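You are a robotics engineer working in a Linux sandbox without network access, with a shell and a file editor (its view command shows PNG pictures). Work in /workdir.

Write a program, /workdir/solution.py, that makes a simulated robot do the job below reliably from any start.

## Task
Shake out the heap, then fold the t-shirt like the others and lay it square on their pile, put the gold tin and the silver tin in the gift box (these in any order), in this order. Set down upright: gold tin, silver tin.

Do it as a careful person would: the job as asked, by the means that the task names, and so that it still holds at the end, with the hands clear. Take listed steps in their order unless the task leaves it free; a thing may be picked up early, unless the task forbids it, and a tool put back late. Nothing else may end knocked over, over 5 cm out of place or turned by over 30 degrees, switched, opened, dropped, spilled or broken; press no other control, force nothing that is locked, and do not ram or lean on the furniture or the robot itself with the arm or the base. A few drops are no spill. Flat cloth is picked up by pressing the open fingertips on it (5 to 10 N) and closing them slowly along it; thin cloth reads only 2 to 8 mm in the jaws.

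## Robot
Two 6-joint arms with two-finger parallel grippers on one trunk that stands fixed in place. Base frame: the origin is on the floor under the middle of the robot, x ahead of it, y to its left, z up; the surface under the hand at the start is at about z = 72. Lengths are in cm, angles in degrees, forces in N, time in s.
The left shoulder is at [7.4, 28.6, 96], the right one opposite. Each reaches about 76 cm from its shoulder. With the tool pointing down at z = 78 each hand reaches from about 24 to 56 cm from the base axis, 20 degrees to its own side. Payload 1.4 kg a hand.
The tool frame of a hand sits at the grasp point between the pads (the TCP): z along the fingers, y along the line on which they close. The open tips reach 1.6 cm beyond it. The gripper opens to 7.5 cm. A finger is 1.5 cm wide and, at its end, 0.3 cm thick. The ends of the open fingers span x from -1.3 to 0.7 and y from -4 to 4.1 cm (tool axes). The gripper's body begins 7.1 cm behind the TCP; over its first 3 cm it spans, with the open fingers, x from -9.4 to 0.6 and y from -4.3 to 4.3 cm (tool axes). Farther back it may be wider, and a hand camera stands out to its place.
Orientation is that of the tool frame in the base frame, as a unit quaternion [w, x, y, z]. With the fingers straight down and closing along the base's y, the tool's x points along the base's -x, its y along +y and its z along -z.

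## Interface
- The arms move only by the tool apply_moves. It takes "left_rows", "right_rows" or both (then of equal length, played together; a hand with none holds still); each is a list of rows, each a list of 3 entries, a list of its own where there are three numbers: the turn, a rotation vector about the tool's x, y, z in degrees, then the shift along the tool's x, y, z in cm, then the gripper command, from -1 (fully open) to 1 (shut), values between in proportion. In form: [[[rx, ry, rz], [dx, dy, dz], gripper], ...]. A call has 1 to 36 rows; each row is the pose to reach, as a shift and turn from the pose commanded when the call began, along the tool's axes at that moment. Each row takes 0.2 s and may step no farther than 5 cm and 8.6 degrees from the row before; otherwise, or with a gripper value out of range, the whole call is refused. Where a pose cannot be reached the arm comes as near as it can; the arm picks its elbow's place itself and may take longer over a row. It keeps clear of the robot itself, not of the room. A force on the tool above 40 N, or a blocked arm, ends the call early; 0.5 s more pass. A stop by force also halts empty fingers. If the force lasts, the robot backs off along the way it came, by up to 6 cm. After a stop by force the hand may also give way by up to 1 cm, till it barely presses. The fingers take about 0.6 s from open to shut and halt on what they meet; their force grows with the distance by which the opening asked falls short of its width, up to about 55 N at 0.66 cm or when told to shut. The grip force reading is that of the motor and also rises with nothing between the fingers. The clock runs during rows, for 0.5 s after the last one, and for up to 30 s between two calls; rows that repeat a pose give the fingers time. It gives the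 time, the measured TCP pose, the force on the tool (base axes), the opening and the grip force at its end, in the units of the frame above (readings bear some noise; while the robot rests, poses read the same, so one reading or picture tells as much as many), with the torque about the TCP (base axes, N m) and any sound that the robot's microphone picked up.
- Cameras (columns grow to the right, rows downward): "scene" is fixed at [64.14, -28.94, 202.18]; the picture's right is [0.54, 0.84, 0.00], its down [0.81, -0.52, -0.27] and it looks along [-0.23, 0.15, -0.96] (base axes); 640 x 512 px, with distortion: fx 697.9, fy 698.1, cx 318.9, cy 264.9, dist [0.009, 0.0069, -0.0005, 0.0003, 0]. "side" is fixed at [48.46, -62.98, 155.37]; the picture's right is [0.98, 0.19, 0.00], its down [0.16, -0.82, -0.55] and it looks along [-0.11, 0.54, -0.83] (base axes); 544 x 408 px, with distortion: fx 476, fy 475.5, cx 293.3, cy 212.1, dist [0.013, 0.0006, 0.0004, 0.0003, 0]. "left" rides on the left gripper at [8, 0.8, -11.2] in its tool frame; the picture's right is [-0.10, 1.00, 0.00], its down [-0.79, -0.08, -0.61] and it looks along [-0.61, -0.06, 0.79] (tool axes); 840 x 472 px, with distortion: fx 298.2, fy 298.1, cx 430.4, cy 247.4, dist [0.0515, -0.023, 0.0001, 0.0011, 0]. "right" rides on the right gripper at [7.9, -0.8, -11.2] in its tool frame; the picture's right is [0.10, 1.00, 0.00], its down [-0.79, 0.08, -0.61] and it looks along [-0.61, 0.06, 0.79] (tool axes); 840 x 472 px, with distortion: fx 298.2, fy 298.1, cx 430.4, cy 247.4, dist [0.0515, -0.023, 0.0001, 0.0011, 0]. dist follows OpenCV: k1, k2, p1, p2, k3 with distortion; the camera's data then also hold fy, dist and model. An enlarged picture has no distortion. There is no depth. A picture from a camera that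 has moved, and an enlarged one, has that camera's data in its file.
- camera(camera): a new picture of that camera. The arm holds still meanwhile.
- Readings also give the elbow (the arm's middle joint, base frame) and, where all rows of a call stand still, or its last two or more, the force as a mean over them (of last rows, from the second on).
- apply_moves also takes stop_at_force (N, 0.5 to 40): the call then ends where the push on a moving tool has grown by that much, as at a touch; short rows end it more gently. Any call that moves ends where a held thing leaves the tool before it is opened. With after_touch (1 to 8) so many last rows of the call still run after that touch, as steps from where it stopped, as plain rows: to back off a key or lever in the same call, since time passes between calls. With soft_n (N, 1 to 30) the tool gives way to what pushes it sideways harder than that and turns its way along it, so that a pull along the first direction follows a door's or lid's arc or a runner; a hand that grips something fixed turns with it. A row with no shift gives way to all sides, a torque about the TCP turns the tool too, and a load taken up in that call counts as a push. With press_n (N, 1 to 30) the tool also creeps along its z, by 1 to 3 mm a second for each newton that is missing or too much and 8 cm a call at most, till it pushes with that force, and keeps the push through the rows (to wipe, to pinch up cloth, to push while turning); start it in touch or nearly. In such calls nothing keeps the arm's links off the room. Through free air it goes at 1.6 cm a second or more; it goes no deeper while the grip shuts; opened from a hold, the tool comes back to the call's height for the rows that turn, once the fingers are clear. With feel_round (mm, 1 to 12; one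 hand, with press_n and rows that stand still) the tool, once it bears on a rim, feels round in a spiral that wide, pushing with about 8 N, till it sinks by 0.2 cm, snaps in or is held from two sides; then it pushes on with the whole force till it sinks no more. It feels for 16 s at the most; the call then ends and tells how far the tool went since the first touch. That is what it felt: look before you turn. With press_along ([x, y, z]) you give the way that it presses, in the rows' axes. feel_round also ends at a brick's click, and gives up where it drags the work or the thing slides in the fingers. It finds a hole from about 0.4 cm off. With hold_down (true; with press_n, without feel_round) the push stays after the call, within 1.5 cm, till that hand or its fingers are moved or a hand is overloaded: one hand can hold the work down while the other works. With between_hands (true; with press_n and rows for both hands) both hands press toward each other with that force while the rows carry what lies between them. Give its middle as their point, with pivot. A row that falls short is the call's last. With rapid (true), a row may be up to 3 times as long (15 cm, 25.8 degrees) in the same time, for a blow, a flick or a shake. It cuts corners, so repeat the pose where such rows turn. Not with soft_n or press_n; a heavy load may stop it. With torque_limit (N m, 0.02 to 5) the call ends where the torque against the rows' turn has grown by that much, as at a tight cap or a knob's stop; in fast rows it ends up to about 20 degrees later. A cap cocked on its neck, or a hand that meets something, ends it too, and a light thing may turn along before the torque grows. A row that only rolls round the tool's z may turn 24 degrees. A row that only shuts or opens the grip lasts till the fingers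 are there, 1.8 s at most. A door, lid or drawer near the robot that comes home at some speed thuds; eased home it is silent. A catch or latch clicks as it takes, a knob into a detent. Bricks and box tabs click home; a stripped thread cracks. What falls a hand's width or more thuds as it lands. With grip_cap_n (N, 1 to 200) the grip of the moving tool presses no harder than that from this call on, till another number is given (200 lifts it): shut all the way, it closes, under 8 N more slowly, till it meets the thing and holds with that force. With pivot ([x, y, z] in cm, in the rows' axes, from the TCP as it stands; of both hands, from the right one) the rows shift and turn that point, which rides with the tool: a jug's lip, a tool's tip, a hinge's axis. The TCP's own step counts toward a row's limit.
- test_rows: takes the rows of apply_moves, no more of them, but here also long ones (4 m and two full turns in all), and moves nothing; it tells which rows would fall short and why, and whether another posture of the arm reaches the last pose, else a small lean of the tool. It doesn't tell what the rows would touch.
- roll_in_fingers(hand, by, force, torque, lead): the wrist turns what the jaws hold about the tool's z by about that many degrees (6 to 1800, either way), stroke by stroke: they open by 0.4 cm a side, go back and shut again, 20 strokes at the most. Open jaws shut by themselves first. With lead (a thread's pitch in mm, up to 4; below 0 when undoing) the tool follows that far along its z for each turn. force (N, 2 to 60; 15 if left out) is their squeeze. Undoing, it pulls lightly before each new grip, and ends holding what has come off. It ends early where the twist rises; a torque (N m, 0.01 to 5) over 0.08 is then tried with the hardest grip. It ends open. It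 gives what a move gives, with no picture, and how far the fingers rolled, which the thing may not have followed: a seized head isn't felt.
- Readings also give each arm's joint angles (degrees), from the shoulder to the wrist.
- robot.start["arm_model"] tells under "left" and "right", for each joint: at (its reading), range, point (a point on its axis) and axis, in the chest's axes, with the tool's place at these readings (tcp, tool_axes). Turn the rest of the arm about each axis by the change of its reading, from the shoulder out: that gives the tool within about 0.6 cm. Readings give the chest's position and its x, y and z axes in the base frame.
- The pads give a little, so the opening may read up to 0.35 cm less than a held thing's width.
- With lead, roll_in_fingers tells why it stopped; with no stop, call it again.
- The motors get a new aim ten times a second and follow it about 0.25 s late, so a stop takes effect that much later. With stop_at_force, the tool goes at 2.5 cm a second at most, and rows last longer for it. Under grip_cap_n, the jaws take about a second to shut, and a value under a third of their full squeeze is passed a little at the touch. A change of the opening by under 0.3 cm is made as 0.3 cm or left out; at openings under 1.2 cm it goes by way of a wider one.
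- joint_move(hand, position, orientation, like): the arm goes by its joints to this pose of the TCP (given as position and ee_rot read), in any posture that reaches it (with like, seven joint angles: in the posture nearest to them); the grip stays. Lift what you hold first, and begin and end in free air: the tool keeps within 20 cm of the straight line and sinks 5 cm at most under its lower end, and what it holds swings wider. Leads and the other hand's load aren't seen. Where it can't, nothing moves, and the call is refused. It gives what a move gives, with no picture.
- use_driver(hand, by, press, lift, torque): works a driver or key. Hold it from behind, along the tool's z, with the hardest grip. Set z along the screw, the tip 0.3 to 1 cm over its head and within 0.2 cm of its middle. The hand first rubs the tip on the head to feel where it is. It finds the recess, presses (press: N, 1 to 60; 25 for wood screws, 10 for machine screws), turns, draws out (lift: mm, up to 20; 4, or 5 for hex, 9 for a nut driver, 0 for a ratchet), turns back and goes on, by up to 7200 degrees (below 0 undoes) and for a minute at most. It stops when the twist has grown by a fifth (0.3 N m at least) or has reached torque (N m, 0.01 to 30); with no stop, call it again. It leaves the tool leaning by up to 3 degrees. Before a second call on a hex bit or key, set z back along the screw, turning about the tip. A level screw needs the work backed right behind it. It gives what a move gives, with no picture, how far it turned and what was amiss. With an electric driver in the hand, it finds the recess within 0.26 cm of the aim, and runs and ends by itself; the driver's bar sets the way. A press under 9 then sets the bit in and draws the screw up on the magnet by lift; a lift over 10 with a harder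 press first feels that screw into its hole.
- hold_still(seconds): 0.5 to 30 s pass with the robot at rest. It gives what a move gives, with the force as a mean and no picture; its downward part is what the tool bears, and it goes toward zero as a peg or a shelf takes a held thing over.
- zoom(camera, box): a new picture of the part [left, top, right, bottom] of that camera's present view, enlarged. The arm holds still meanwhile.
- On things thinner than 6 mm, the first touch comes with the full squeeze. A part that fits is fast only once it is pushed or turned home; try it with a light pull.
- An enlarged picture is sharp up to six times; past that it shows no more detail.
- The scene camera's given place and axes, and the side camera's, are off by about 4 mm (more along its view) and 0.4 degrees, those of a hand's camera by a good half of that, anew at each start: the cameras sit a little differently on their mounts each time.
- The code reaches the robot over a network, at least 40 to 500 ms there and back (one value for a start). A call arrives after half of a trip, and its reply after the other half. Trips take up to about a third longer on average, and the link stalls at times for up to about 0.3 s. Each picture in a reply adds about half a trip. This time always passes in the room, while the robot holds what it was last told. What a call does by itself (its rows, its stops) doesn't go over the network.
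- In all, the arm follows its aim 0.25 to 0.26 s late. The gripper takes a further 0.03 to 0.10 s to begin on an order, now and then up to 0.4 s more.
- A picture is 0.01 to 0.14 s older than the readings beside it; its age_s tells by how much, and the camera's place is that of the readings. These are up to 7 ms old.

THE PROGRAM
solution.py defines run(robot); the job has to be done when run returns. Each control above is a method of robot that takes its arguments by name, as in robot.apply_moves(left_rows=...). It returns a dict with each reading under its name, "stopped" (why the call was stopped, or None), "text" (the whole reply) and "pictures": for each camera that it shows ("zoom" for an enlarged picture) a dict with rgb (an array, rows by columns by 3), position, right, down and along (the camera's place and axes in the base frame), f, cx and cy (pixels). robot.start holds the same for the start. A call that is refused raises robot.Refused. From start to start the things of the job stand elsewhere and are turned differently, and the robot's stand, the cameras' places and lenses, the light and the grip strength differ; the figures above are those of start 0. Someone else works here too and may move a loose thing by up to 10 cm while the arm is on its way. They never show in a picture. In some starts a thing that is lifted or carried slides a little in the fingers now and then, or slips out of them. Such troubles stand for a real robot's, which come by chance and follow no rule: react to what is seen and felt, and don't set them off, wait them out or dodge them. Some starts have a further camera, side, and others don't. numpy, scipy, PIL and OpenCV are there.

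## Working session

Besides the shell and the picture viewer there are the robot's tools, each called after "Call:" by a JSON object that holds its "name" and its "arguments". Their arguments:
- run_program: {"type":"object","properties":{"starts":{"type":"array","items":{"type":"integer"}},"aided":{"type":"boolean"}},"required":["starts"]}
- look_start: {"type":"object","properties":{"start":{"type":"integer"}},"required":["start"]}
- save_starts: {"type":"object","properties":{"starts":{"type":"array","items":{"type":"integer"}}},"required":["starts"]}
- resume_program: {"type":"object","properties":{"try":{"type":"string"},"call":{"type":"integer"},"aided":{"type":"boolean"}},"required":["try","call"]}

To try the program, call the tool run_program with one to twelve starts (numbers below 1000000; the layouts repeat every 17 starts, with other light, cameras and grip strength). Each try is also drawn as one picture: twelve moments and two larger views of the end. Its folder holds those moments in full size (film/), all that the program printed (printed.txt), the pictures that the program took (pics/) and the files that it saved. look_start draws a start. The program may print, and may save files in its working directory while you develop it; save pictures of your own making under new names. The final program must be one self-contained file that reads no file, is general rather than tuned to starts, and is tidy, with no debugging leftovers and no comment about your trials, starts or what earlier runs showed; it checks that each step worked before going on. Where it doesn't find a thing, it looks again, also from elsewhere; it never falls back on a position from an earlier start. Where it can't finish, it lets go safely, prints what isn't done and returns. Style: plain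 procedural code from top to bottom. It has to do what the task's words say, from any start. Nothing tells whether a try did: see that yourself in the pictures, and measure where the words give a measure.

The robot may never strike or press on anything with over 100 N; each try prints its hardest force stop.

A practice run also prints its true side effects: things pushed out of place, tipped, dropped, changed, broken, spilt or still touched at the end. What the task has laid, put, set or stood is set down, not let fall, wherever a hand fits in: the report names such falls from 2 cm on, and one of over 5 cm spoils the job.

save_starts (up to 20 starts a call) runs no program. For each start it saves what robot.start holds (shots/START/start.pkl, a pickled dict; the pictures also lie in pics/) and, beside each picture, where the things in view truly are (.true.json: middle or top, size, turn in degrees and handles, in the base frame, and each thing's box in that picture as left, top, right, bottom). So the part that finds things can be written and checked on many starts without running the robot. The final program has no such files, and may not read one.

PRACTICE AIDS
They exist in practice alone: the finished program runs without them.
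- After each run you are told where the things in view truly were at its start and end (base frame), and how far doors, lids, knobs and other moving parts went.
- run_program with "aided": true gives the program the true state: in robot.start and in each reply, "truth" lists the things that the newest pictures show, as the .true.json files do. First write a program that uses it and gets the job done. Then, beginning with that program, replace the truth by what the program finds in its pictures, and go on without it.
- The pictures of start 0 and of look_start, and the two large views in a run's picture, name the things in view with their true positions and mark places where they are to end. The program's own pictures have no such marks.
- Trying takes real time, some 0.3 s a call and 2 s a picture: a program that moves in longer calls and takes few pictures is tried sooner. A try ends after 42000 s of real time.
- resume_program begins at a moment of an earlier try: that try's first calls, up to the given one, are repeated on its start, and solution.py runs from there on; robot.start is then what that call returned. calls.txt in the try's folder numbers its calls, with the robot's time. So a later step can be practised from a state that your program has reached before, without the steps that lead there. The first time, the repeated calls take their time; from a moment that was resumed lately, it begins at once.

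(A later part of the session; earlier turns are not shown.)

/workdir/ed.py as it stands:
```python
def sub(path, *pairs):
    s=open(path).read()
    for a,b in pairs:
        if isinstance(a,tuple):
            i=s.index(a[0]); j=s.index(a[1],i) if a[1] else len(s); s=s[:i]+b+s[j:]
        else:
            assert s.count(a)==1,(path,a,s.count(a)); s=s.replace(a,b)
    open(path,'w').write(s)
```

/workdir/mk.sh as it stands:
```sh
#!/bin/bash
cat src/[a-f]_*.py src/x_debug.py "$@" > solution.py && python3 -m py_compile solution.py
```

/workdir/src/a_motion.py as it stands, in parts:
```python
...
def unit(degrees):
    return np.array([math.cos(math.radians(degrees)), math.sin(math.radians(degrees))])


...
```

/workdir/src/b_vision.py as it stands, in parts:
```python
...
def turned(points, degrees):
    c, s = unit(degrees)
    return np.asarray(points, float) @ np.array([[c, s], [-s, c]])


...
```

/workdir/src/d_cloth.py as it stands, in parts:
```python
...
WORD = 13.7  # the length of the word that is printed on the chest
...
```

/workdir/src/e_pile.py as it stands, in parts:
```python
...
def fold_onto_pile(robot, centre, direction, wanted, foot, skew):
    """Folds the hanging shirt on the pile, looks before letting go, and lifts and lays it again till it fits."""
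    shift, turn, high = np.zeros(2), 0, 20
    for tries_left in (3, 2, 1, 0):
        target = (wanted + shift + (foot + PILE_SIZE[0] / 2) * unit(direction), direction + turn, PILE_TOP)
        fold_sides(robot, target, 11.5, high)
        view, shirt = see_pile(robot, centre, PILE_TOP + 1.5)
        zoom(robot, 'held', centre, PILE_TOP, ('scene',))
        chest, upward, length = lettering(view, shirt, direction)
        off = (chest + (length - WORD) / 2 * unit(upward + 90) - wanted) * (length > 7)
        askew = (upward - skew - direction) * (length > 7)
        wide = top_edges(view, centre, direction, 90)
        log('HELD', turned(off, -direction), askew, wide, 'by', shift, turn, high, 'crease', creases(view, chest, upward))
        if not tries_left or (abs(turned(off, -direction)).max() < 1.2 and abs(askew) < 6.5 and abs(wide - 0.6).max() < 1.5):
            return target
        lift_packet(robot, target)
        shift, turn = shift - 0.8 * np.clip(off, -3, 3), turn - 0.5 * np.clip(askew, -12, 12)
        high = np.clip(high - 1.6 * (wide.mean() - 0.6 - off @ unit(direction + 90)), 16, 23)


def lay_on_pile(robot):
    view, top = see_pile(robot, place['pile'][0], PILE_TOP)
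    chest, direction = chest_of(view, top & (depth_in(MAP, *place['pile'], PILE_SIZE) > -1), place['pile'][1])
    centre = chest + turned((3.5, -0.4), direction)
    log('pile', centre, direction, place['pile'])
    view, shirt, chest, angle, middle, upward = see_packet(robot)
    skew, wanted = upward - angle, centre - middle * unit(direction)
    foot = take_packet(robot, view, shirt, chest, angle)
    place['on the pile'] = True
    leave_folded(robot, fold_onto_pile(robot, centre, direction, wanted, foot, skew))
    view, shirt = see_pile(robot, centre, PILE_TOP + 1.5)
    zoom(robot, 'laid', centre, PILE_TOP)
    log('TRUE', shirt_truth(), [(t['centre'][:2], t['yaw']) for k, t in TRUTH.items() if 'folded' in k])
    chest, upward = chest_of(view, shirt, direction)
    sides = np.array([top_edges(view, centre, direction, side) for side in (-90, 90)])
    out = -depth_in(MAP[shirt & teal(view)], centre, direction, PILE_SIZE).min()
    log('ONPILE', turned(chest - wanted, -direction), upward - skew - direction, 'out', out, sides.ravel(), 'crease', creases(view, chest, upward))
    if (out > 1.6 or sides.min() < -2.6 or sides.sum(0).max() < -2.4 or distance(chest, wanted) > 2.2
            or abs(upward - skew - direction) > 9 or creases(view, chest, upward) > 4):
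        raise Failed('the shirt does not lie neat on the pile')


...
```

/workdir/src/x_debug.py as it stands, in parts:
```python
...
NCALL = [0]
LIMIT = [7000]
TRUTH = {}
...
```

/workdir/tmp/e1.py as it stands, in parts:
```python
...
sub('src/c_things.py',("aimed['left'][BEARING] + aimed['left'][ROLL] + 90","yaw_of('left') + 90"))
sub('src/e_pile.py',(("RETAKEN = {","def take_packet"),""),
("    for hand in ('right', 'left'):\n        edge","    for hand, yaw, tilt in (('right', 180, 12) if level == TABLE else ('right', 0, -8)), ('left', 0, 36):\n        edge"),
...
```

```bash
cd /workdir && python3 - <<'EOF'
from ed import sub
sub('src/e_pile.py',
("""    shift, turn, high = np.zeros(2), 0, 20
""", """    shift, turn, high = np.zeros(2), 0, 20
    held = wanted + 1.2 * unit(direction + 90)  # letting go draws the top layer toward the robot
"""),
("""        off = (chest + (length - WORD) / 2 * unit(upward + 90) - wanted) * (length > 7)
""", """        off = (chest + (length - WORD) / 2 * unit(upward + 90) - held) * (length > 7)
"""),
("""        if not tries_left or (abs(turned(off, -direction)).max() < 1.2 and abs(askew) < 6.5 and abs(wide - 0.6).max() < 1.5):
""", """        if not tries_left or (abs(turned(off, -direction)).max() < 1.25 and abs(askew) < 6.5 and abs(wide - 0.6).max() < 1.5):
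"""),
("if (out > 1.6 or sides.min()", "if (out > 2 or sides.min()"),
)
sub('src/x_debug.py', ("LIMIT = [7000]", "LIMIT = [9000]"))
EOF
./mk.sh; python3 undef.py; python3 dry.py | grep -E 'CLEAR|REACH|Error'; cat ev.sh; cat tr.py
```

```text
unused local pressing {'wrist'}
unused {'Y', 'resume', 'X'}
#!/bin/bash
# ev.sh RUN starts... : one line of events per start
r=$1; shift
for s in "$@"; do echo -n "== $s: "; awk '/^[0-9]+ /{n=$1} /^(strip|LAID|collar|TROUBLE|swap|HALF|hem [0-9]|PACKET|HELD|ONPILE)/{print n, $0}' runs/${r}_start$s/log.txt | tr -d "',[]" | sed -E 's/([0-9])\.[0-9]+/\1/g; s/held //; s/tip //; s/strip/st/; s/LAID/L/; s/TROUBLE/!!/; s/the //g' | cut -c1-70 | paste -sd'|' | cut -c1-${W:-900}; done
"""tr.py RUN : true shirt rectangle relative to the top slab at each ONPILE"""
import sys,glob,re,ast,numpy as np
for f in sorted(glob.glob(f'runs/{sys.argv[1]}_start*/log.txt')):
    for l in open(f):
        if l.startswith('TRUE {'):
            i=l.rindex('} '); t=ast.literal_eval(l[5:i+1]); sl=ast.literal_eval(l[i+2:])
            c=np.mean([s[0] for s in sl],0); a=np.radians(np.mean([s[1] for s in sl])+90); R=np.array([[np.cos(a),-np.sin(a)],[np.sin(a),np.cos(a)]])
            loc=lambda p:np.round((np.array(p)[...,:2]-c)@R,1).tolist()
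            print(f.split('start')[1][:-8],'mid',loc(t['centre']),'corners',loc(t['corners']),'size',t.get('size'),'neck',loc(t['neck']),*([t] if len(sys.argv)>2 else []))
        elif l.startswith(('ONPILE','HELD')): print('    ',re.sub(r'[][,]','',l.strip()))
```

Call:
{"name": "run_program", "arguments": {"starts": [51,52,53,55,56,58,62,63], "aided": true}}

```text
start 51: the program ran to its end; ended at 596 s after 336 calls; force stops 0; side effects: single strawberry was pushed out of place; picture: runs/054_start51/film.png
truly, at the start (base frame, cm): teal promo t-shirt middle [53.8, -41.2, 75.5], its own corners (two of the hem, then the upper outer ends) [[59.9, -38.7, 72.1], [54.8, -43.4, 72.1], [43.0, -40.1, 72.1], [51.4, -37.2, 72.1]], the middle of its top edge [52.3, -39.0, 79.7], 17% lying open; gold tin middle [42.5, 0.9, 75.3], turned -113.0 degrees; gift box top [53.4, -7.9, 72.8], turned -113.0 degrees; silver tin middle [39.6, -5.9, 75.3], turned -113.0 degrees; barcode reader power key middle [38.0, 26.2, 76.3], slid to -0.0 (shut 0.0, open 0.2); barcode reader clear key middle [36.6, 23.8, 76.3], slid to -0.0 (shut 0.0, open 0.2); barcode reader middle [39.0, 24.0, 74.2], turned -30.0 degrees; gift tray middle [47.9, -5.5, 72.5], turned -113.0 degrees; gift box middle [53.4, -7.9, 74.9], turned -113.0 degrees; strawberry wafer pack middle [57.0, 38.5, 73.1], turned -86.0 degrees
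truly, at the end (base frame, cm): teal promo t-shirt middle [48.8, -81.6, 80.2], its own corners (two of the hem, then the upper outer ends) [[55.8, -83.7, 79.0], [59.7, -84.6, 79.0], [51.5, -78.2, 80.2], [51.4, -85.9, 78.9]], the middle of its top edge [62.1, -81.2, 79.6], 27% lying open; gold tin middle [55.9, -3.9, 75.7], turned -108.0 degrees; gift box top [54.5, -4.9, 72.8], turned -95.0 degrees; silver tin middle [51.8, -6.1, 75.7], turned -101.0 degrees; barcode reader power key middle [38.0, 26.2, 76.3], slid to -0.0 (shut 0.0, open 0.2); barcode reader clear key middle [36.6, 23.8, 76.3], slid to -0.0 (shut 0.0, open 0.2); barcode reader middle [39.0, 24.0, 74.2], turned -30.0 degrees; strawberry wafer pack middle [58.0, 45.0, 73.1], turned -84.0 degrees
truly, parts that move: barcode reader power key slides from 0 (shut) to 2 (open) mm: -0 at the start, -0 to -0 on the way, -0 at the end; barcode reader clear key slides from 0 (shut) to 2 (open) mm: -0 at the start, -0 to -0 on the way, -0 at the end

start 52: the program ran to its end; ended at 1003 s after 487 calls; force stops 0; side effects: promo board was pushed out of place; promo tee is still touched; picture: runs/054_start52/film.png
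truly, at the start (base frame, cm): teal promo t-shirt middle [45.2, -38.9, 75.5], its own corners (two of the hem, then the upper outer ends) [[39.1, -41.4, 72.1], [44.2, -36.6, 72.1], [56.0, -39.9, 72.1], [47.5, -42.8, 72.1]], the middle of its top edge [46.7, -41.1, 79.6], 17% lying open; gold tin middle [34.0, 5.5, 75.3], turned -102.0 degrees; gift box top [46.5, -1.0, 72.8], turned -102.0 degrees; silver tin middle [32.5, -1.8, 75.3], turned -102.0 degrees; gift tray middle [40.6, 0.3, 72.5], turned -102.0 degrees; gift box middle [46.5, -1.0, 74.9], turned -102.0 degrees; barcode reader clear key middle [31.6, 28.8, 76.3], slid to -0.0 (shut 0.0, open 0.2); barcode reader middle [34.0, 29.0, 74.2], turned -30.0 degrees; barcode reader power key middle [33.0, 31.2, 76.3], slid to -0.0 (shut 0.0, open 0.2)
truly, at the end (base frame, cm): teal promo t-shirt middle [44.1, -26.8, 80.9], its own corners (two of the hem, then the upper outer ends) [[45.6, -32.8, 79.0], [42.7, -39.3, 79.3], [47.8, -30.5, 79.5], [39.1, -25.2, 79.6]], the middle of its top edge [47.4, -38.4, 79.2], 21% lying open; gold tin middle [65.2, 35.2, 75.3], turned -94.0 degrees; gift box top [78.5, 30.6, 72.8], turned -94.0 degrees; silver tin middle [64.7, 27.8, 75.3], turned -94.0 degrees; folded teal t-shirt middle [43.2, -28.8, 77.8], turned -163.0 degrees; folded teal t-shirt middle [44.2, -29.2, 75.7], turned -162.0 degrees; folded teal t-shirt middle [43.7, -28.9, 73.6], turned -165.0 degrees; t-shirt board middle [43.2, -28.7, 72.3], turned -164.0 degrees
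truly, parts that move: barcode reader clear key slides from 0 (shut) to 2 (open) mm: -0 at the start, -0 to -0 on the way, -0 at the end; barcode reader power key slides from 0 (shut) to 2 (open) mm: -0 at the start, -0 to -0 on the way, -0 at the end
TIME

start 53: the program ran to its end; ended at 1054 s after 514 calls; force stops 0; side effects: promo tee is still touched; picture: runs/054_start53/film.png
truly, at the start (base frame, cm): teal promo t-shirt middle [46.3, -32.1, 75.6], its own corners (two of the hem, then the upper outer ends) [[45.9, -39.5, 72.2], [44.2, -30.9, 74.0], [56.4, -30.5, 72.1], [38.6, -37.5, 72.1]], the middle of its top edge [51.1, -22.8, 72.3], 17% lying open; gold tin middle [34.3, 10.2, 75.3], turned -102.0 degrees; gift box top [46.7, 3.7, 72.8], turned -102.0 degrees; silver tin middle [32.7, 3.0, 75.3], turned -102.0 degrees; barcode reader clear key middle [31.6, 33.8, 76.3], slid to -0.0 (shut 0.0, open 0.2); gift tray middle [40.9, 5.0, 72.5], turned -102.0 degrees; gift box middle [46.7, 3.7, 74.9], turned -102.0 degrees; barcode reader power key middle [33.0, 36.2, 76.3], slid to -0.0 (shut 0.0, open 0.2); barcode reader middle [34.0, 34.0, 74.2], turned -30.0 degrees
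truly, at the end (base frame, cm): teal promo t-shirt middle [49.8, -11.7, 109.1], its own corners (two of the hem, then the upper outer ends) [[51.3, -31.1, 88.5], [50.5, 2.7, 86.4], [47.1, 10.2, 121.6], [49.9, -29.9, 122.6]], the middle of its top edge [44.6, -9.7, 113.0], 17% lying open; gold tin middle [67.0, 31.7, 75.3], turned -94.0 degrees; gift box top [80.2, 27.0, 72.8], turned -94.0 degrees; silver tin middle [66.4, 24.3, 75.3], turned -94.0 degrees
truly, parts that move: barcode reader clear key slides from 0 (shut) to 2 (open) mm: -0 at the start, -0 to -0 on the way, -0 at the end; barcode reader power key slides from 0 (shut) to 2 (open) mm: -0 at the start, -0 to -0 on the way, -0 at the end
TIME

start 55: the program ran to its end; ended at 63 s after 44 calls; force stops 0; side effects: none; picture: runs/054_start55/film.png
truly, at the start (base frame, cm): teal promo t-shirt middle [48.8, -46.1, 75.5], its own corners (two of the hem, then the upper outer ends) [[54.9, -43.7, 72.1], [49.8, -48.4, 72.1], [38.0, -45.1, 72.1], [46.4, -42.2, 72.1]], the middle of its top edge [47.3, -44.0, 79.7], 17% lying open; gold tin middle [34.5, -4.6, 75.3], turned -98.0 degrees; gift box top [47.4, -10.1, 72.8], turned -98.0 degrees; silver tin middle [33.5, -11.9, 75.3], turned -98.0 degrees; barcode reader clear key middle [31.6, 18.8, 76.3], slid to -0.0 (shut 0.0, open 0.2); barcode reader power key middle [33.0, 21.2, 76.3], slid to -0.0 (shut 0.0, open 0.2); barcode reader middle [34.0, 19.0, 74.2], turned -30.0 degrees; gift tray middle [41.4, -9.3, 72.5], turned -98.0 degrees; gift box middle [47.4, -10.1, 74.9], turned -98.0 degrees; strawberry wafer pack middle [52.0, 33.5, 73.1], turned -86.0 degrees
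truly, at the end (base frame, cm): teal promo t-shirt middle [48.8, -46.1, 75.5], its own corners (two of the hem, then the upper outer ends) [[54.9, -43.7, 72.1], [49.8, -48.4, 72.1], [38.0, -45.1, 72.1], [46.4, -42.2, 72.1]], the middle of its top edge [47.3, -44.0, 79.7], 17% lying open; gold tin middle [49.8, -8.7, 75.7], turned -107.0 degrees; gift box top [47.2, -10.1, 72.8], turned -97.0 degrees; silver tin middle [44.6, -11.3, 75.7], turned -106.0 degrees; barcode reader power key middle [33.0, 21.2, 76.3], slid to -0.0 (shut 0.0, open 0.2); barcode reader clear key middle [31.6, 18.8, 76.3], slid to -0.0 (shut 0.0, open 0.2); barcode reader middle [34.0, 19.0, 74.2], turned -30.0 degrees; strawberry wafer pack middle [52.0, 33.5, 73.1], turned -86.0 degrees; folded teal t-shirt middle [46.7, -79.8, 77.8], turned -75.0 degrees; folded teal t-shirt middle [47.2, -78.7, 75.7], turned -74.0 degrees; folded teal t-shirt middle [46.9, -79.4, 73.6], turned -77.0 degrees
truly, parts that move: barcode reader clear key slides from 0 (shut) to 2 (open) mm: -0 at the start, -0 to -0 on the way, -0 at the end; barcode reader power key slides from 0 (shut) to 2 (open) mm: -0 at the start, -0 to -0 on the way, -0 at the end
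Not done: folding the shirt onto the pile; there is no free place for the tray.

start 56: the program ran to its end; ended at 907 s after 450 calls; force stops 0; side effects: silver gift tin on the floor; silver gift tin was dropped, not set down; picture: runs/054_start56/film.png
truly, at the start (base frame, cm): teal promo t-shirt middle [50.2, -28.9, 75.5], its own corners (two of the hem, then the upper outer ends) [[44.1, -31.4, 72.1], [49.2, -26.6, 72.1], [61.0, -29.9, 72.1], [52.5, -32.8, 72.1]], the middle of its top edge [51.7, -31.1, 79.6], 17% lying open; gold tin middle [39.6, 11.5, 75.3], turned -79.0 degrees; gift box top [53.5, 10.4, 72.8], turned -79.0 degrees; silver tin middle [41.0, 4.3, 75.3], turned -79.0 degrees; barcode reader clear key middle [36.6, 38.8, 76.3], slid to -0.0 (shut 0.0, open 0.2); barcode reader power key middle [38.0, 41.2, 76.3], slid to -0.0 (shut 0.0, open 0.2); barcode reader middle [39.0, 39.0, 74.2], turned -30.0 degrees; strawberry wafer pack middle [57.0, 53.5, 73.1], turned -86.0 degrees; gift tray middle [47.6, 9.3, 72.5], turned -79.0 degrees
truly, at the end (base frame, cm): teal promo t-shirt middle [49.9, -64.1, 80.0], its own corners (two of the hem, then the upper outer ends) [[60.0, -61.8, 79.0], [60.9, -68.2, 79.5], [52.4, -62.3, 79.9], [50.7, -69.2, 78.9]], the middle of its top edge [61.8, -64.7, 79.5], 26% lying open; gold tin middle [55.3, 9.6, 75.7], turned -58.0 degrees; gift box top [52.4, 10.3, 72.8], turned -77.0 degrees; silver tin middle [-9.9, 81.3, 2.0], turned -147.0 degrees; barcode reader clear key middle [36.6, 38.8, 76.3], slid to -0.0 (shut 0.0, open 0.2); barcode reader power key middle [38.0, 41.2, 76.3], slid to -0.0 (shut 0.0, open 0.2); barcode reader middle [39.0, 39.0, 74.2],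 turned -30.0 degrees; folded teal t-shirt middle [52.1, -65.5, 77.8], turned -86.0 degrees; folded teal t-shirt middle [52.8, -64.6, 75.7], turned -85.0 degrees; folded teal t-shirt middle [52.3, -65.4, 73.6], turned -88.0 degrees; t-shirt board middle [52.1, -65.5, 72.3], turned -87.0 degrees; strawberry wafer pack middle [57.0, 53.5, 73.1], turned -86.0 degrees
truly, parts that move: barcode reader clear key slides from 0 (shut) to 2 (open) mm: -0 at the start, -0 to -0 on the way, -0 at the end; barcode reader power key slides from 0 (shut) to 2 (open) mm: -0 at the start, -0 to -0 on the way, -0 at the end; left full carton flap turns from 0 (shut) to 190 (open) degrees: 243 at the start, 243 to 243 on the way, 243 at the end
Not done: putting the silver tin in the gift box; the silver tin did not get into the box.

start 58: the program ran to its end; ended at 973 s after 469 calls; force stops 0; side effects: promo board was pushed out of place; promo tee is still touched; picture: runs/054_start58/film.png
truly, at the start (base frame, cm): teal promo t-shirt middle [51.3, -42.1, 75.6], its own corners (two of the hem, then the upper outer ends) [[50.9, -49.5, 72.3], [49.2, -40.9, 74.0], [61.4, -40.6, 72.1], [43.6, -47.5, 72.1]], the middle of its top edge [56.1, -32.8, 72.3], 17% lying open; gold tin middle [41.4, -0.6, 75.3], turned -110.0 degrees; gift box top [52.9, -8.7, 72.8], turned -110.0 degrees; silver tin middle [38.9, -7.6, 75.3], turned -110.0 degrees; barcode reader clear key middle [36.6, 23.8, 76.3], slid to -0.0 (shut 0.0, open 0.2); barcode reader power key middle [38.0, 26.2, 76.3], slid to -0.0 (shut 0.0, open 0.2); barcode reader middle [39.0, 24.0, 74.2], turned -30.0 degrees; gift tray middle [47.2, -6.6, 72.5], turned -110.0 degrees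; gift box middle [52.9, -8.7, 74.9], turned -110.0 degrees
truly, at the end (base frame, cm): teal promo t-shirt middle [42.1, -33.9, 97.0], its own corners (two of the hem, then the upper outer ends) [[41.0, -42.8, 79.0], [42.7, -43.4, 110.2], [39.5, -34.1, 99.1], [41.7, -36.0, 78.9]], the middle of its top edge [46.6, -45.0, 102.7], 9% lying open; gold tin middle [66.2, 24.1, 75.3], turned -86.0 degrees; gift box top [79.6, 21.4, 72.8], turned -86.0 degrees; silver tin middle [66.4, 16.7, 75.3], turned -86.0 degrees; folded teal t-shirt middle [42.0, -35.6, 77.8], turned -162.0 degrees; folded teal t-shirt middle [42.8, -36.0, 75.7], turned -161.0 degrees; folded teal t-shirt middle [42.3, -35.7, 73.6], turned -164.0 degrees; t-shirt board middle [41.9, -35.5, 72.3], turned -163.0 degrees
truly, parts that move: barcode reader clear key slides from 0 (shut) to 2 (open) mm: -0 at the start, -0 to -0 on the way, -0 at the end; barcode reader power key slides from 0 (shut) to 2 (open) mm: -0 at the start, -0 to -0 on the way, -0 at the end
TIME

start 62: the program ran to its end; ended at 492 s after 229 calls; force stops 0; side effects: promo pile was pushed out of place; picture: runs/054_start62/film.png
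truly, at the start (base frame, cm): teal promo t-shirt middle [56.3, -47.1, 75.6], its own corners (two of the hem, then the upper outer ends) [[55.9, -54.5, 72.3], [54.2, -45.9, 74.0], [66.4, -45.6, 72.1], [48.6, -52.5, 72.1]], the middle of its top edge [61.1, -37.8, 72.3], 17% lying open; gold tin middle [42.8, -5.8, 75.3], turned -90.0 degrees; gift box top [56.3, -9.4, 72.8], turned -90.0 degrees; silver tin middle [42.8, -13.2, 75.3], turned -90.0 degrees; barcode reader clear key middle [41.6, 18.8, 76.3], slid to -0.0 (shut 0.0, open 0.2); barcode reader power key middle [43.0, 21.2, 76.3], slid to -0.0 (shut 0.0, open 0.2); barcode reader middle [44.0, 19.0, 74.2], turned -30.0 degrees; gift tray middle [50.3, -9.5, 72.5], turned -90.0 degrees; gift box middle [56.3, -9.4, 74.9], turned -90.0 degrees
truly, at the end (base frame, cm): teal promo t-shirt middle [57.1, -47.5, 75.3], its own corners (two of the hem, then the upper outer ends) [[57.6, -55.2, 72.2], [54.8, -46.3, 73.9], [66.9, -45.0, 72.1], [48.9, -53.7, 72.1]], the middle of its top edge [60.3, -37.2, 72.3], 18% lying open; gold tin middle [60.8, -8.1, 75.7], turned -103.0 degrees; silver tin middle [55.4, -9.7, 75.7], turned -95.0 degrees; barcode reader power key middle [43.0, 21.2, 76.3], slid to -0.0 (shut 0.0, open 0.2); barcode reader clear key middle [41.6, 18.8, 76.3], slid to -0.0 (shut 0.0, open 0.2); barcode reader middle [44.0, 19.0, 74.2], turned -30.0 degrees
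truly, parts that move: barcode reader clear key slides from 0 (shut) to 2 (open) mm: -0 at the start, -0 to -0 on the way, -0 at the end; barcode reader power key slides from 0 (shut) to 2 (open) mm: -0 at the start, -0 to -0 on the way, -0 at the end; cardboard liner flap turns from 0 (shut) to 93 (open) degrees: 93 at the start, 93 to 93 on the way, 93 at the end
Not done: folding the shirt onto the pile; the fingers did not catch the cloth.

start 63: the program ran to its end; ended at 71 s after 44 calls; force stops 0; side effects: none; picture: runs/054_start63/film.png
truly, at the start (base frame, cm): teal promo t-shirt middle [43.8, -41.1, 75.5], its own corners (two of the hem, then the upper outer ends) [[49.9, -38.7, 72.1], [44.8, -43.4, 72.1], [33.0, -40.1, 72.1], [41.4, -37.2, 72.1]], the middle of its top edge [42.3, -39.0, 79.7], 17% lying open; gold tin middle [30.7, 0.1, 75.3], turned -111.0 degrees; gift box top [42.0, -8.2, 72.8], turned -111.0 degrees; silver tin middle [28.0, -6.8, 75.3], turned -111.0 degrees; barcode reader clear key middle [26.6, 23.8, 76.3], slid to -0.0 (shut 0.0, open 0.2); gift box middle [42.0, -8.2, 74.9], turned -111.0 degrees; gift tray middle [36.4, -6.1, 72.5], turned -111.0 degrees; barcode reader power key middle [28.0, 26.2, 76.3], slid to -0.0 (shut 0.0, open 0.2); barcode reader middle [29.0, 24.0, 74.2], turned -30.0 degrees
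truly, at the end (base frame, cm): teal promo t-shirt middle [43.8, -41.1, 75.5], its own corners (two of the hem, then the upper outer ends) [[49.9, -38.7, 72.1], [44.8, -43.4, 72.1], [33.0, -40.1, 72.1], [41.4, -37.2, 72.1]], the middle of its top edge [42.3, -39.0, 79.7], 17% lying open; gold tin middle [44.6, -6.9, 75.7], turned -134.0 degrees; gift box top [42.0, -8.2, 72.8], turned -111.0 degrees; silver tin middle [39.7, -9.8, 75.7], turned -121.0 degrees; barcode reader power key middle [28.0, 26.2, 76.3], slid to -0.0 (shut 0.0, open 0.2); barcode reader clear key middle [26.6, 23.8, 76.3], slid to -0.0 (shut 0.0, open 0.2); barcode reader middle [29.0, 24.0, 74.2], turned -30.0 degrees; strawberry wafer pack middle [47.0, 38.5, 73.1], turned -86.0 degrees; folded teal t-shirt middle [38.8, -77.5, 77.8], turned -110.0 degrees; folded teal t-shirt middle [39.3, -77.5, 75.7], turned -109.0 degrees; folded teal t-shirt middle [38.6, -77.7, 73.6], turned -111.0 degrees; t-shirt board middle [38.7, -77.6, 72.3], turned -110.0 degrees
truly, parts that move: barcode reader clear key slides from 0 (shut) to 2 (open) mm: -0 at the start, -0 to -0 on the way, -0 at the end; barcode reader power key slides from 0 (shut) to 2 (open) mm: -0 at the start, -0 to -0 on the way, -0 at the end
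Not done: folding the shirt onto the pile; there is no free place for the tray.
```

```bash
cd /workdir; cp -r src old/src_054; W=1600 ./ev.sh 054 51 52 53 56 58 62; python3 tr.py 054
```

```text
== 51: 33 st 25 H0:14 S3:5|43 st 48 S3:4 H1:2|54 L 52 H1:4 S3:4|71 L 48 S2:2 S3:3|88 L 32 H1:3 H0:3|88 collar 58 -10 2|92 hem 58 34 -8 180 {left: 58 -10 right: 58 -10}|98 HALF 38 -9 175 33 21 22 23|110 HALF 56 -4 15 34 22 24 22|129 PACKET 44 3 -107 print -112 along -10 14 near -10 far 7 fill 90 cr|208 PACKET 44 3 -107 print -111 along -10 14 near -10 far 7 fill 90 cr|223 HELD -0 2 4 1 2 by 0 0 0 20 crease 7|229 HELD -0 -0 5 0 0 by -1 -1 -2 21 crease 6|238 ONPILE -0 1 2 out 0 -1 -1 -0 0 crease 0
== 52: 31 st 37 S2:13 H0:3|41 st 39 H1:11 S2:3|51 st 48 S2:2 H0:0|62 L 49 H0:2 S2:2|77 L 39 H1:3 S2:2|91 L 35 H1:4 H0:3|108 L 32 S2:3 S3:4|108 collar 50 -10 1|112 L 32 S2:3 S3:4|112 collar 49 -11 1|116 L 32 S2:3 S3:4|116 collar 49 -10 0|120 L 32 S2:3 S3:4|120 collar 49 -11 1|120 !! shirt did not open out|128 st 46 S3:4 S2:2|138 st 48 S2:3 S3:3|148 L 47 S3:3 S2:4|165 L 32 H0:3 H1:4|165 collar 59 -11 0|183 swap S3:2|190 swap S2:3|203 L 49 S2:3 S3:1|220 L 32 H1:3 H0:4|220 collar 62 -8 0|224 hem 62 38 -7 179 {left: 62 -8 right: 63 -8}|230 HALF 43 -6 181 32 21 23 22|242 HALF 58 -4 18 33 22 24 21|261 PACKET 46 5 -109 print -101 along -11 16 near -12 far 12 fill 79 c|263 !! folded shirt is not square|273 st 32 H0:4 S2:4|283 st 33 S2:16 S3:1|293 st 46 S3:2 S2:2|304 L 47 S2:2 S3:2|321 L 32 H1:3 H0:3|321 collar 61 -8 25|325 L 32 H1:3 H0:3|325 collar 60 -10 11|329 hem 61 36 -10 177 {left: 60 -10 right: 62 -10}|335 HALF 42 -10 177 32 22 23 23|347 HALF 58 -2 16 33 22 23 22|366 PACKET 46 6 -99 print -99 along -10 15 near -11 far 8 fill 88 crea|462 PACKET 46 6 -99 print -99 along -10 15 near -11 far 8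 fill 88 crea|477 HELD -0 0 10 -1 0 by 0 0 0 20 crease 5|483 HELD 0 0 3 2 0 by 0 -0 -5 21 crease 6
== 53: 32 st 26 H1:10 S2:1|42 st 48 S2:3 S3:2|54 L 51 S3:2 S2:2|72 L 32 H0:3 H1:4|72 collar 61 -13 0|90 swap S3:1|97 swap S2:1|111 L 49 S2:2 S3:3|129 L 32 H1:3 H0:3|129 collar 59 -10 0|133 hem 59 35 -9 179 {left: 60 -10 right: 60 -10}|139 HALF 40 -8 174 32 22 23 24|151 HALF 58 -6 13 35 22 24 22|170 PACKET 45 4 -106 print -100 along -10 15 near -10 far 9 fill 90 cr|215 PACKET 45 4 -106 print -100 along -10 15 near -11 far 9 fill 90 cr|230 HELD 0 0 -0 -0 0 by 0 0 0 20 crease 4|239 ONPILE 0 0 4 out 2 -1 -2 -3 0 crease 5|239 !! shirt does not lie neat on pile|293 st 34 S2:7 H0:1|303 st 29 H0:13 S2:6|313 st 40 S2:7 H0:1|326 L 48 H0:2 S2:7|343 L 44 S3:2 S2:6|360 L 43 S3:2 H0:3|377 L 52 S2:10 H0:3|394 L 43 S2:11 H1:2|402 !! hem was not found|410 st 49 H1:2 S3:17|420 st 46 S3:19 H0:1|431 L 44 H0:3 S3:20|447 L 54 H0:3 S2:2|464 L 51 S3:5 S2:2|482 L 32 H0:3 H1:2|482 collar 60 -11 0|500 swap S3:2|507 swap S2:4
== 56: 35 st 42 S2:18 H0:3|45 st 43 H0:3 S3:7|55 st 42 S3:8 H1:5|66 L 44 H0:12 S3:8|83 L 47 H1:10 S3:12|100 L 48 H0:14 S2:5|117 L 51 S3:6 S2:3|134 L 32 H0:4 H1:2|134 collar 57 -10 0|152 swap S3:3|159 swap S2:3|172 L 49 S2:2 S3:2|189 L 32 H1:3 H0:3|189 collar 58 -8 0|193 hem 58 34 -7 180 {left: 57 -8 right: 57 -8}|199 HALF 36 -5 174 34 22 23 23|211 HALF 57 -5 12 34 22 23 22|230 PACKET 43 2 -112 print -113 along -9 14 near -10 far 9 fill 90 cre|282 PACKET 43 2 -111 print -112 along -9 14 near -10 far 9 fill 86 cre|297 HELD -0 2 6 1 2 by 0 0 0 20 crease 14|303 HELD -0 0 1 1 0 by -1 -1 -3 21 crease 8|312 ONPILE -0 1 1 out 1 -1 -1 1 0 crease 0|449 !! putting silver tin in gift box silver tin did not get into box
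== 58: 34 st 20 H1:7 S2:2|44 st 47 S2:3 H0:5|54 L 48 H0:6 S2:4|70 L 50 S3:4 S2:4|87 L 32 H0:4 H1:3|87 collar 57 -17 0|105 swap S3:4|112 swap S2:1|124 L 44 S2:3 S3:3|141 L 32 H1:3 H0:1|141 collar 55 -15 0|145 hem 55 31 -14 182 {left: 57 -15 right: 55 -15}|151 HALF 34 -13 179 35 25 24 22|163 HALF 56 -12 21 34 22 23 24|182 PACKET 45 -1 -113 print -120 along -8 16 near -15 far 6 fill 78 cr|184 !! folded shirt is not square|194 st 27 H1:10 S2:6|204 st 37 S2:6 H0:6|214 st 42 H0:6 S2:10|225 L 48 S2:9 H0:7|240 L 42 S2:11 H1:3|255 L 53 S3:4 H1:3|272 L 51 S3:5 S2:2|289 L 32 H0:4 H1:2|289 collar 60 -18 0|307 swap S3:4|314 swap S2:3|328 L 52 S2:1 S3:4|345 L 32 H1:4 H0:2|345 collar 57 -15 6|349 hem 57 33 -15 183 {left: 59 -15 right: 57 -15}|355 HALF 38 -13 178 36 24 23 22|367 HALF 57 -13 20 32 22 24 24|386 PACKET 45 -1 -112 print -111 along -8 16 near -11 far 7 fill 92 cr|447 PACKET 45 -1 -112 print -111 along -8 16 near -11 far 7 fill 91 cr|462 HELD -0 -1 1 -1 0 by 0 0 0 20 crease 5|468 HELD 0 0 -2 -3 0 by 1 0 -0 18 crease 6
== 62: 47 !! fingers did not catch cloth|67 !! fingers did not catch cloth|87 !! fingers did not catch cloth|107 !! fingers did not catch cloth|127 !! fingers did not catch cloth|147 !! fingers did not catch cloth|167 !! fingers did not catch cloth|190 !! fingers did not catch cloth|190 !! folding shirt onto pile fingers did not catch cloth
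     HELD -0.8 2.2 4.58 1.5 2.2 by 0.0 0.0 0 20 crease 7.12
     HELD -0.1 -0.4 5.55 0.0 0.0 by -1.5 -1.1 -2.29 21.42 crease 6.19
51 mid [-2.0, 0.5] corners [[9.8, 9.6], [-11.5, 10.4], [-13.2, -8.5], [8.4, -9.3]] size None neck [11.2, 1.7]
     ONPILE -0.7 1.1 2.97 out 0.64 -1.2 -1.5 -0.8 0.0 crease 0.31
     HELD -0.6 0.1 10.92 -1.0 0.2 by 0.0 0.0 0 20 crease 5.31
     HELD 0.8 0.2 3.17 2.8 0.5 by 0.1 -0.5 -5.46 21.68 crease 6.25
     HELD 0.0 0.0 -0.0 -0.5 0.5 by 0.0 0.0 0 20 crease 4.94
53 mid [-0.7, 0.3] corners [[11.6, 8.4], [-10.4, 7.9], [-10.5, -9.0], [11.8, -8.3]] size None neck [11.5, 2.7]
     ONPILE 0.7 0.3 4.3 out 2.6 -1.2 -2.2 -3.5 0.2 crease 5.81
     HELD -0.5 2.0 6.44 1.5 2.0 by 0.0 0.0 0 20 crease 14.56
     HELD -0.8 0.4 1.98 1.5 0.2 by -1.2 -1.2 -3.22 21.4 crease 8.81
56 mid [-2.2, 1.3] corners [[9.3, 10.2], [-13.0, 11.9], [-12.0, -7.9], [7.8, -9.2]] size None neck [9.6, 0.0]
     ONPILE -0.9 1.4 1.13 out 1.23 -1.8 -1.0 1.0 0.0 crease 0.0
     HELD -0.4 -1.9 1.75 -1.2 0.2 by 0.0 0.0 0 20 crease 5.62
     HELD 0.1 0.1 -2.06 -3.0 0.8 by 1.6 0.1 -0.88 18.71 crease 6.62
```

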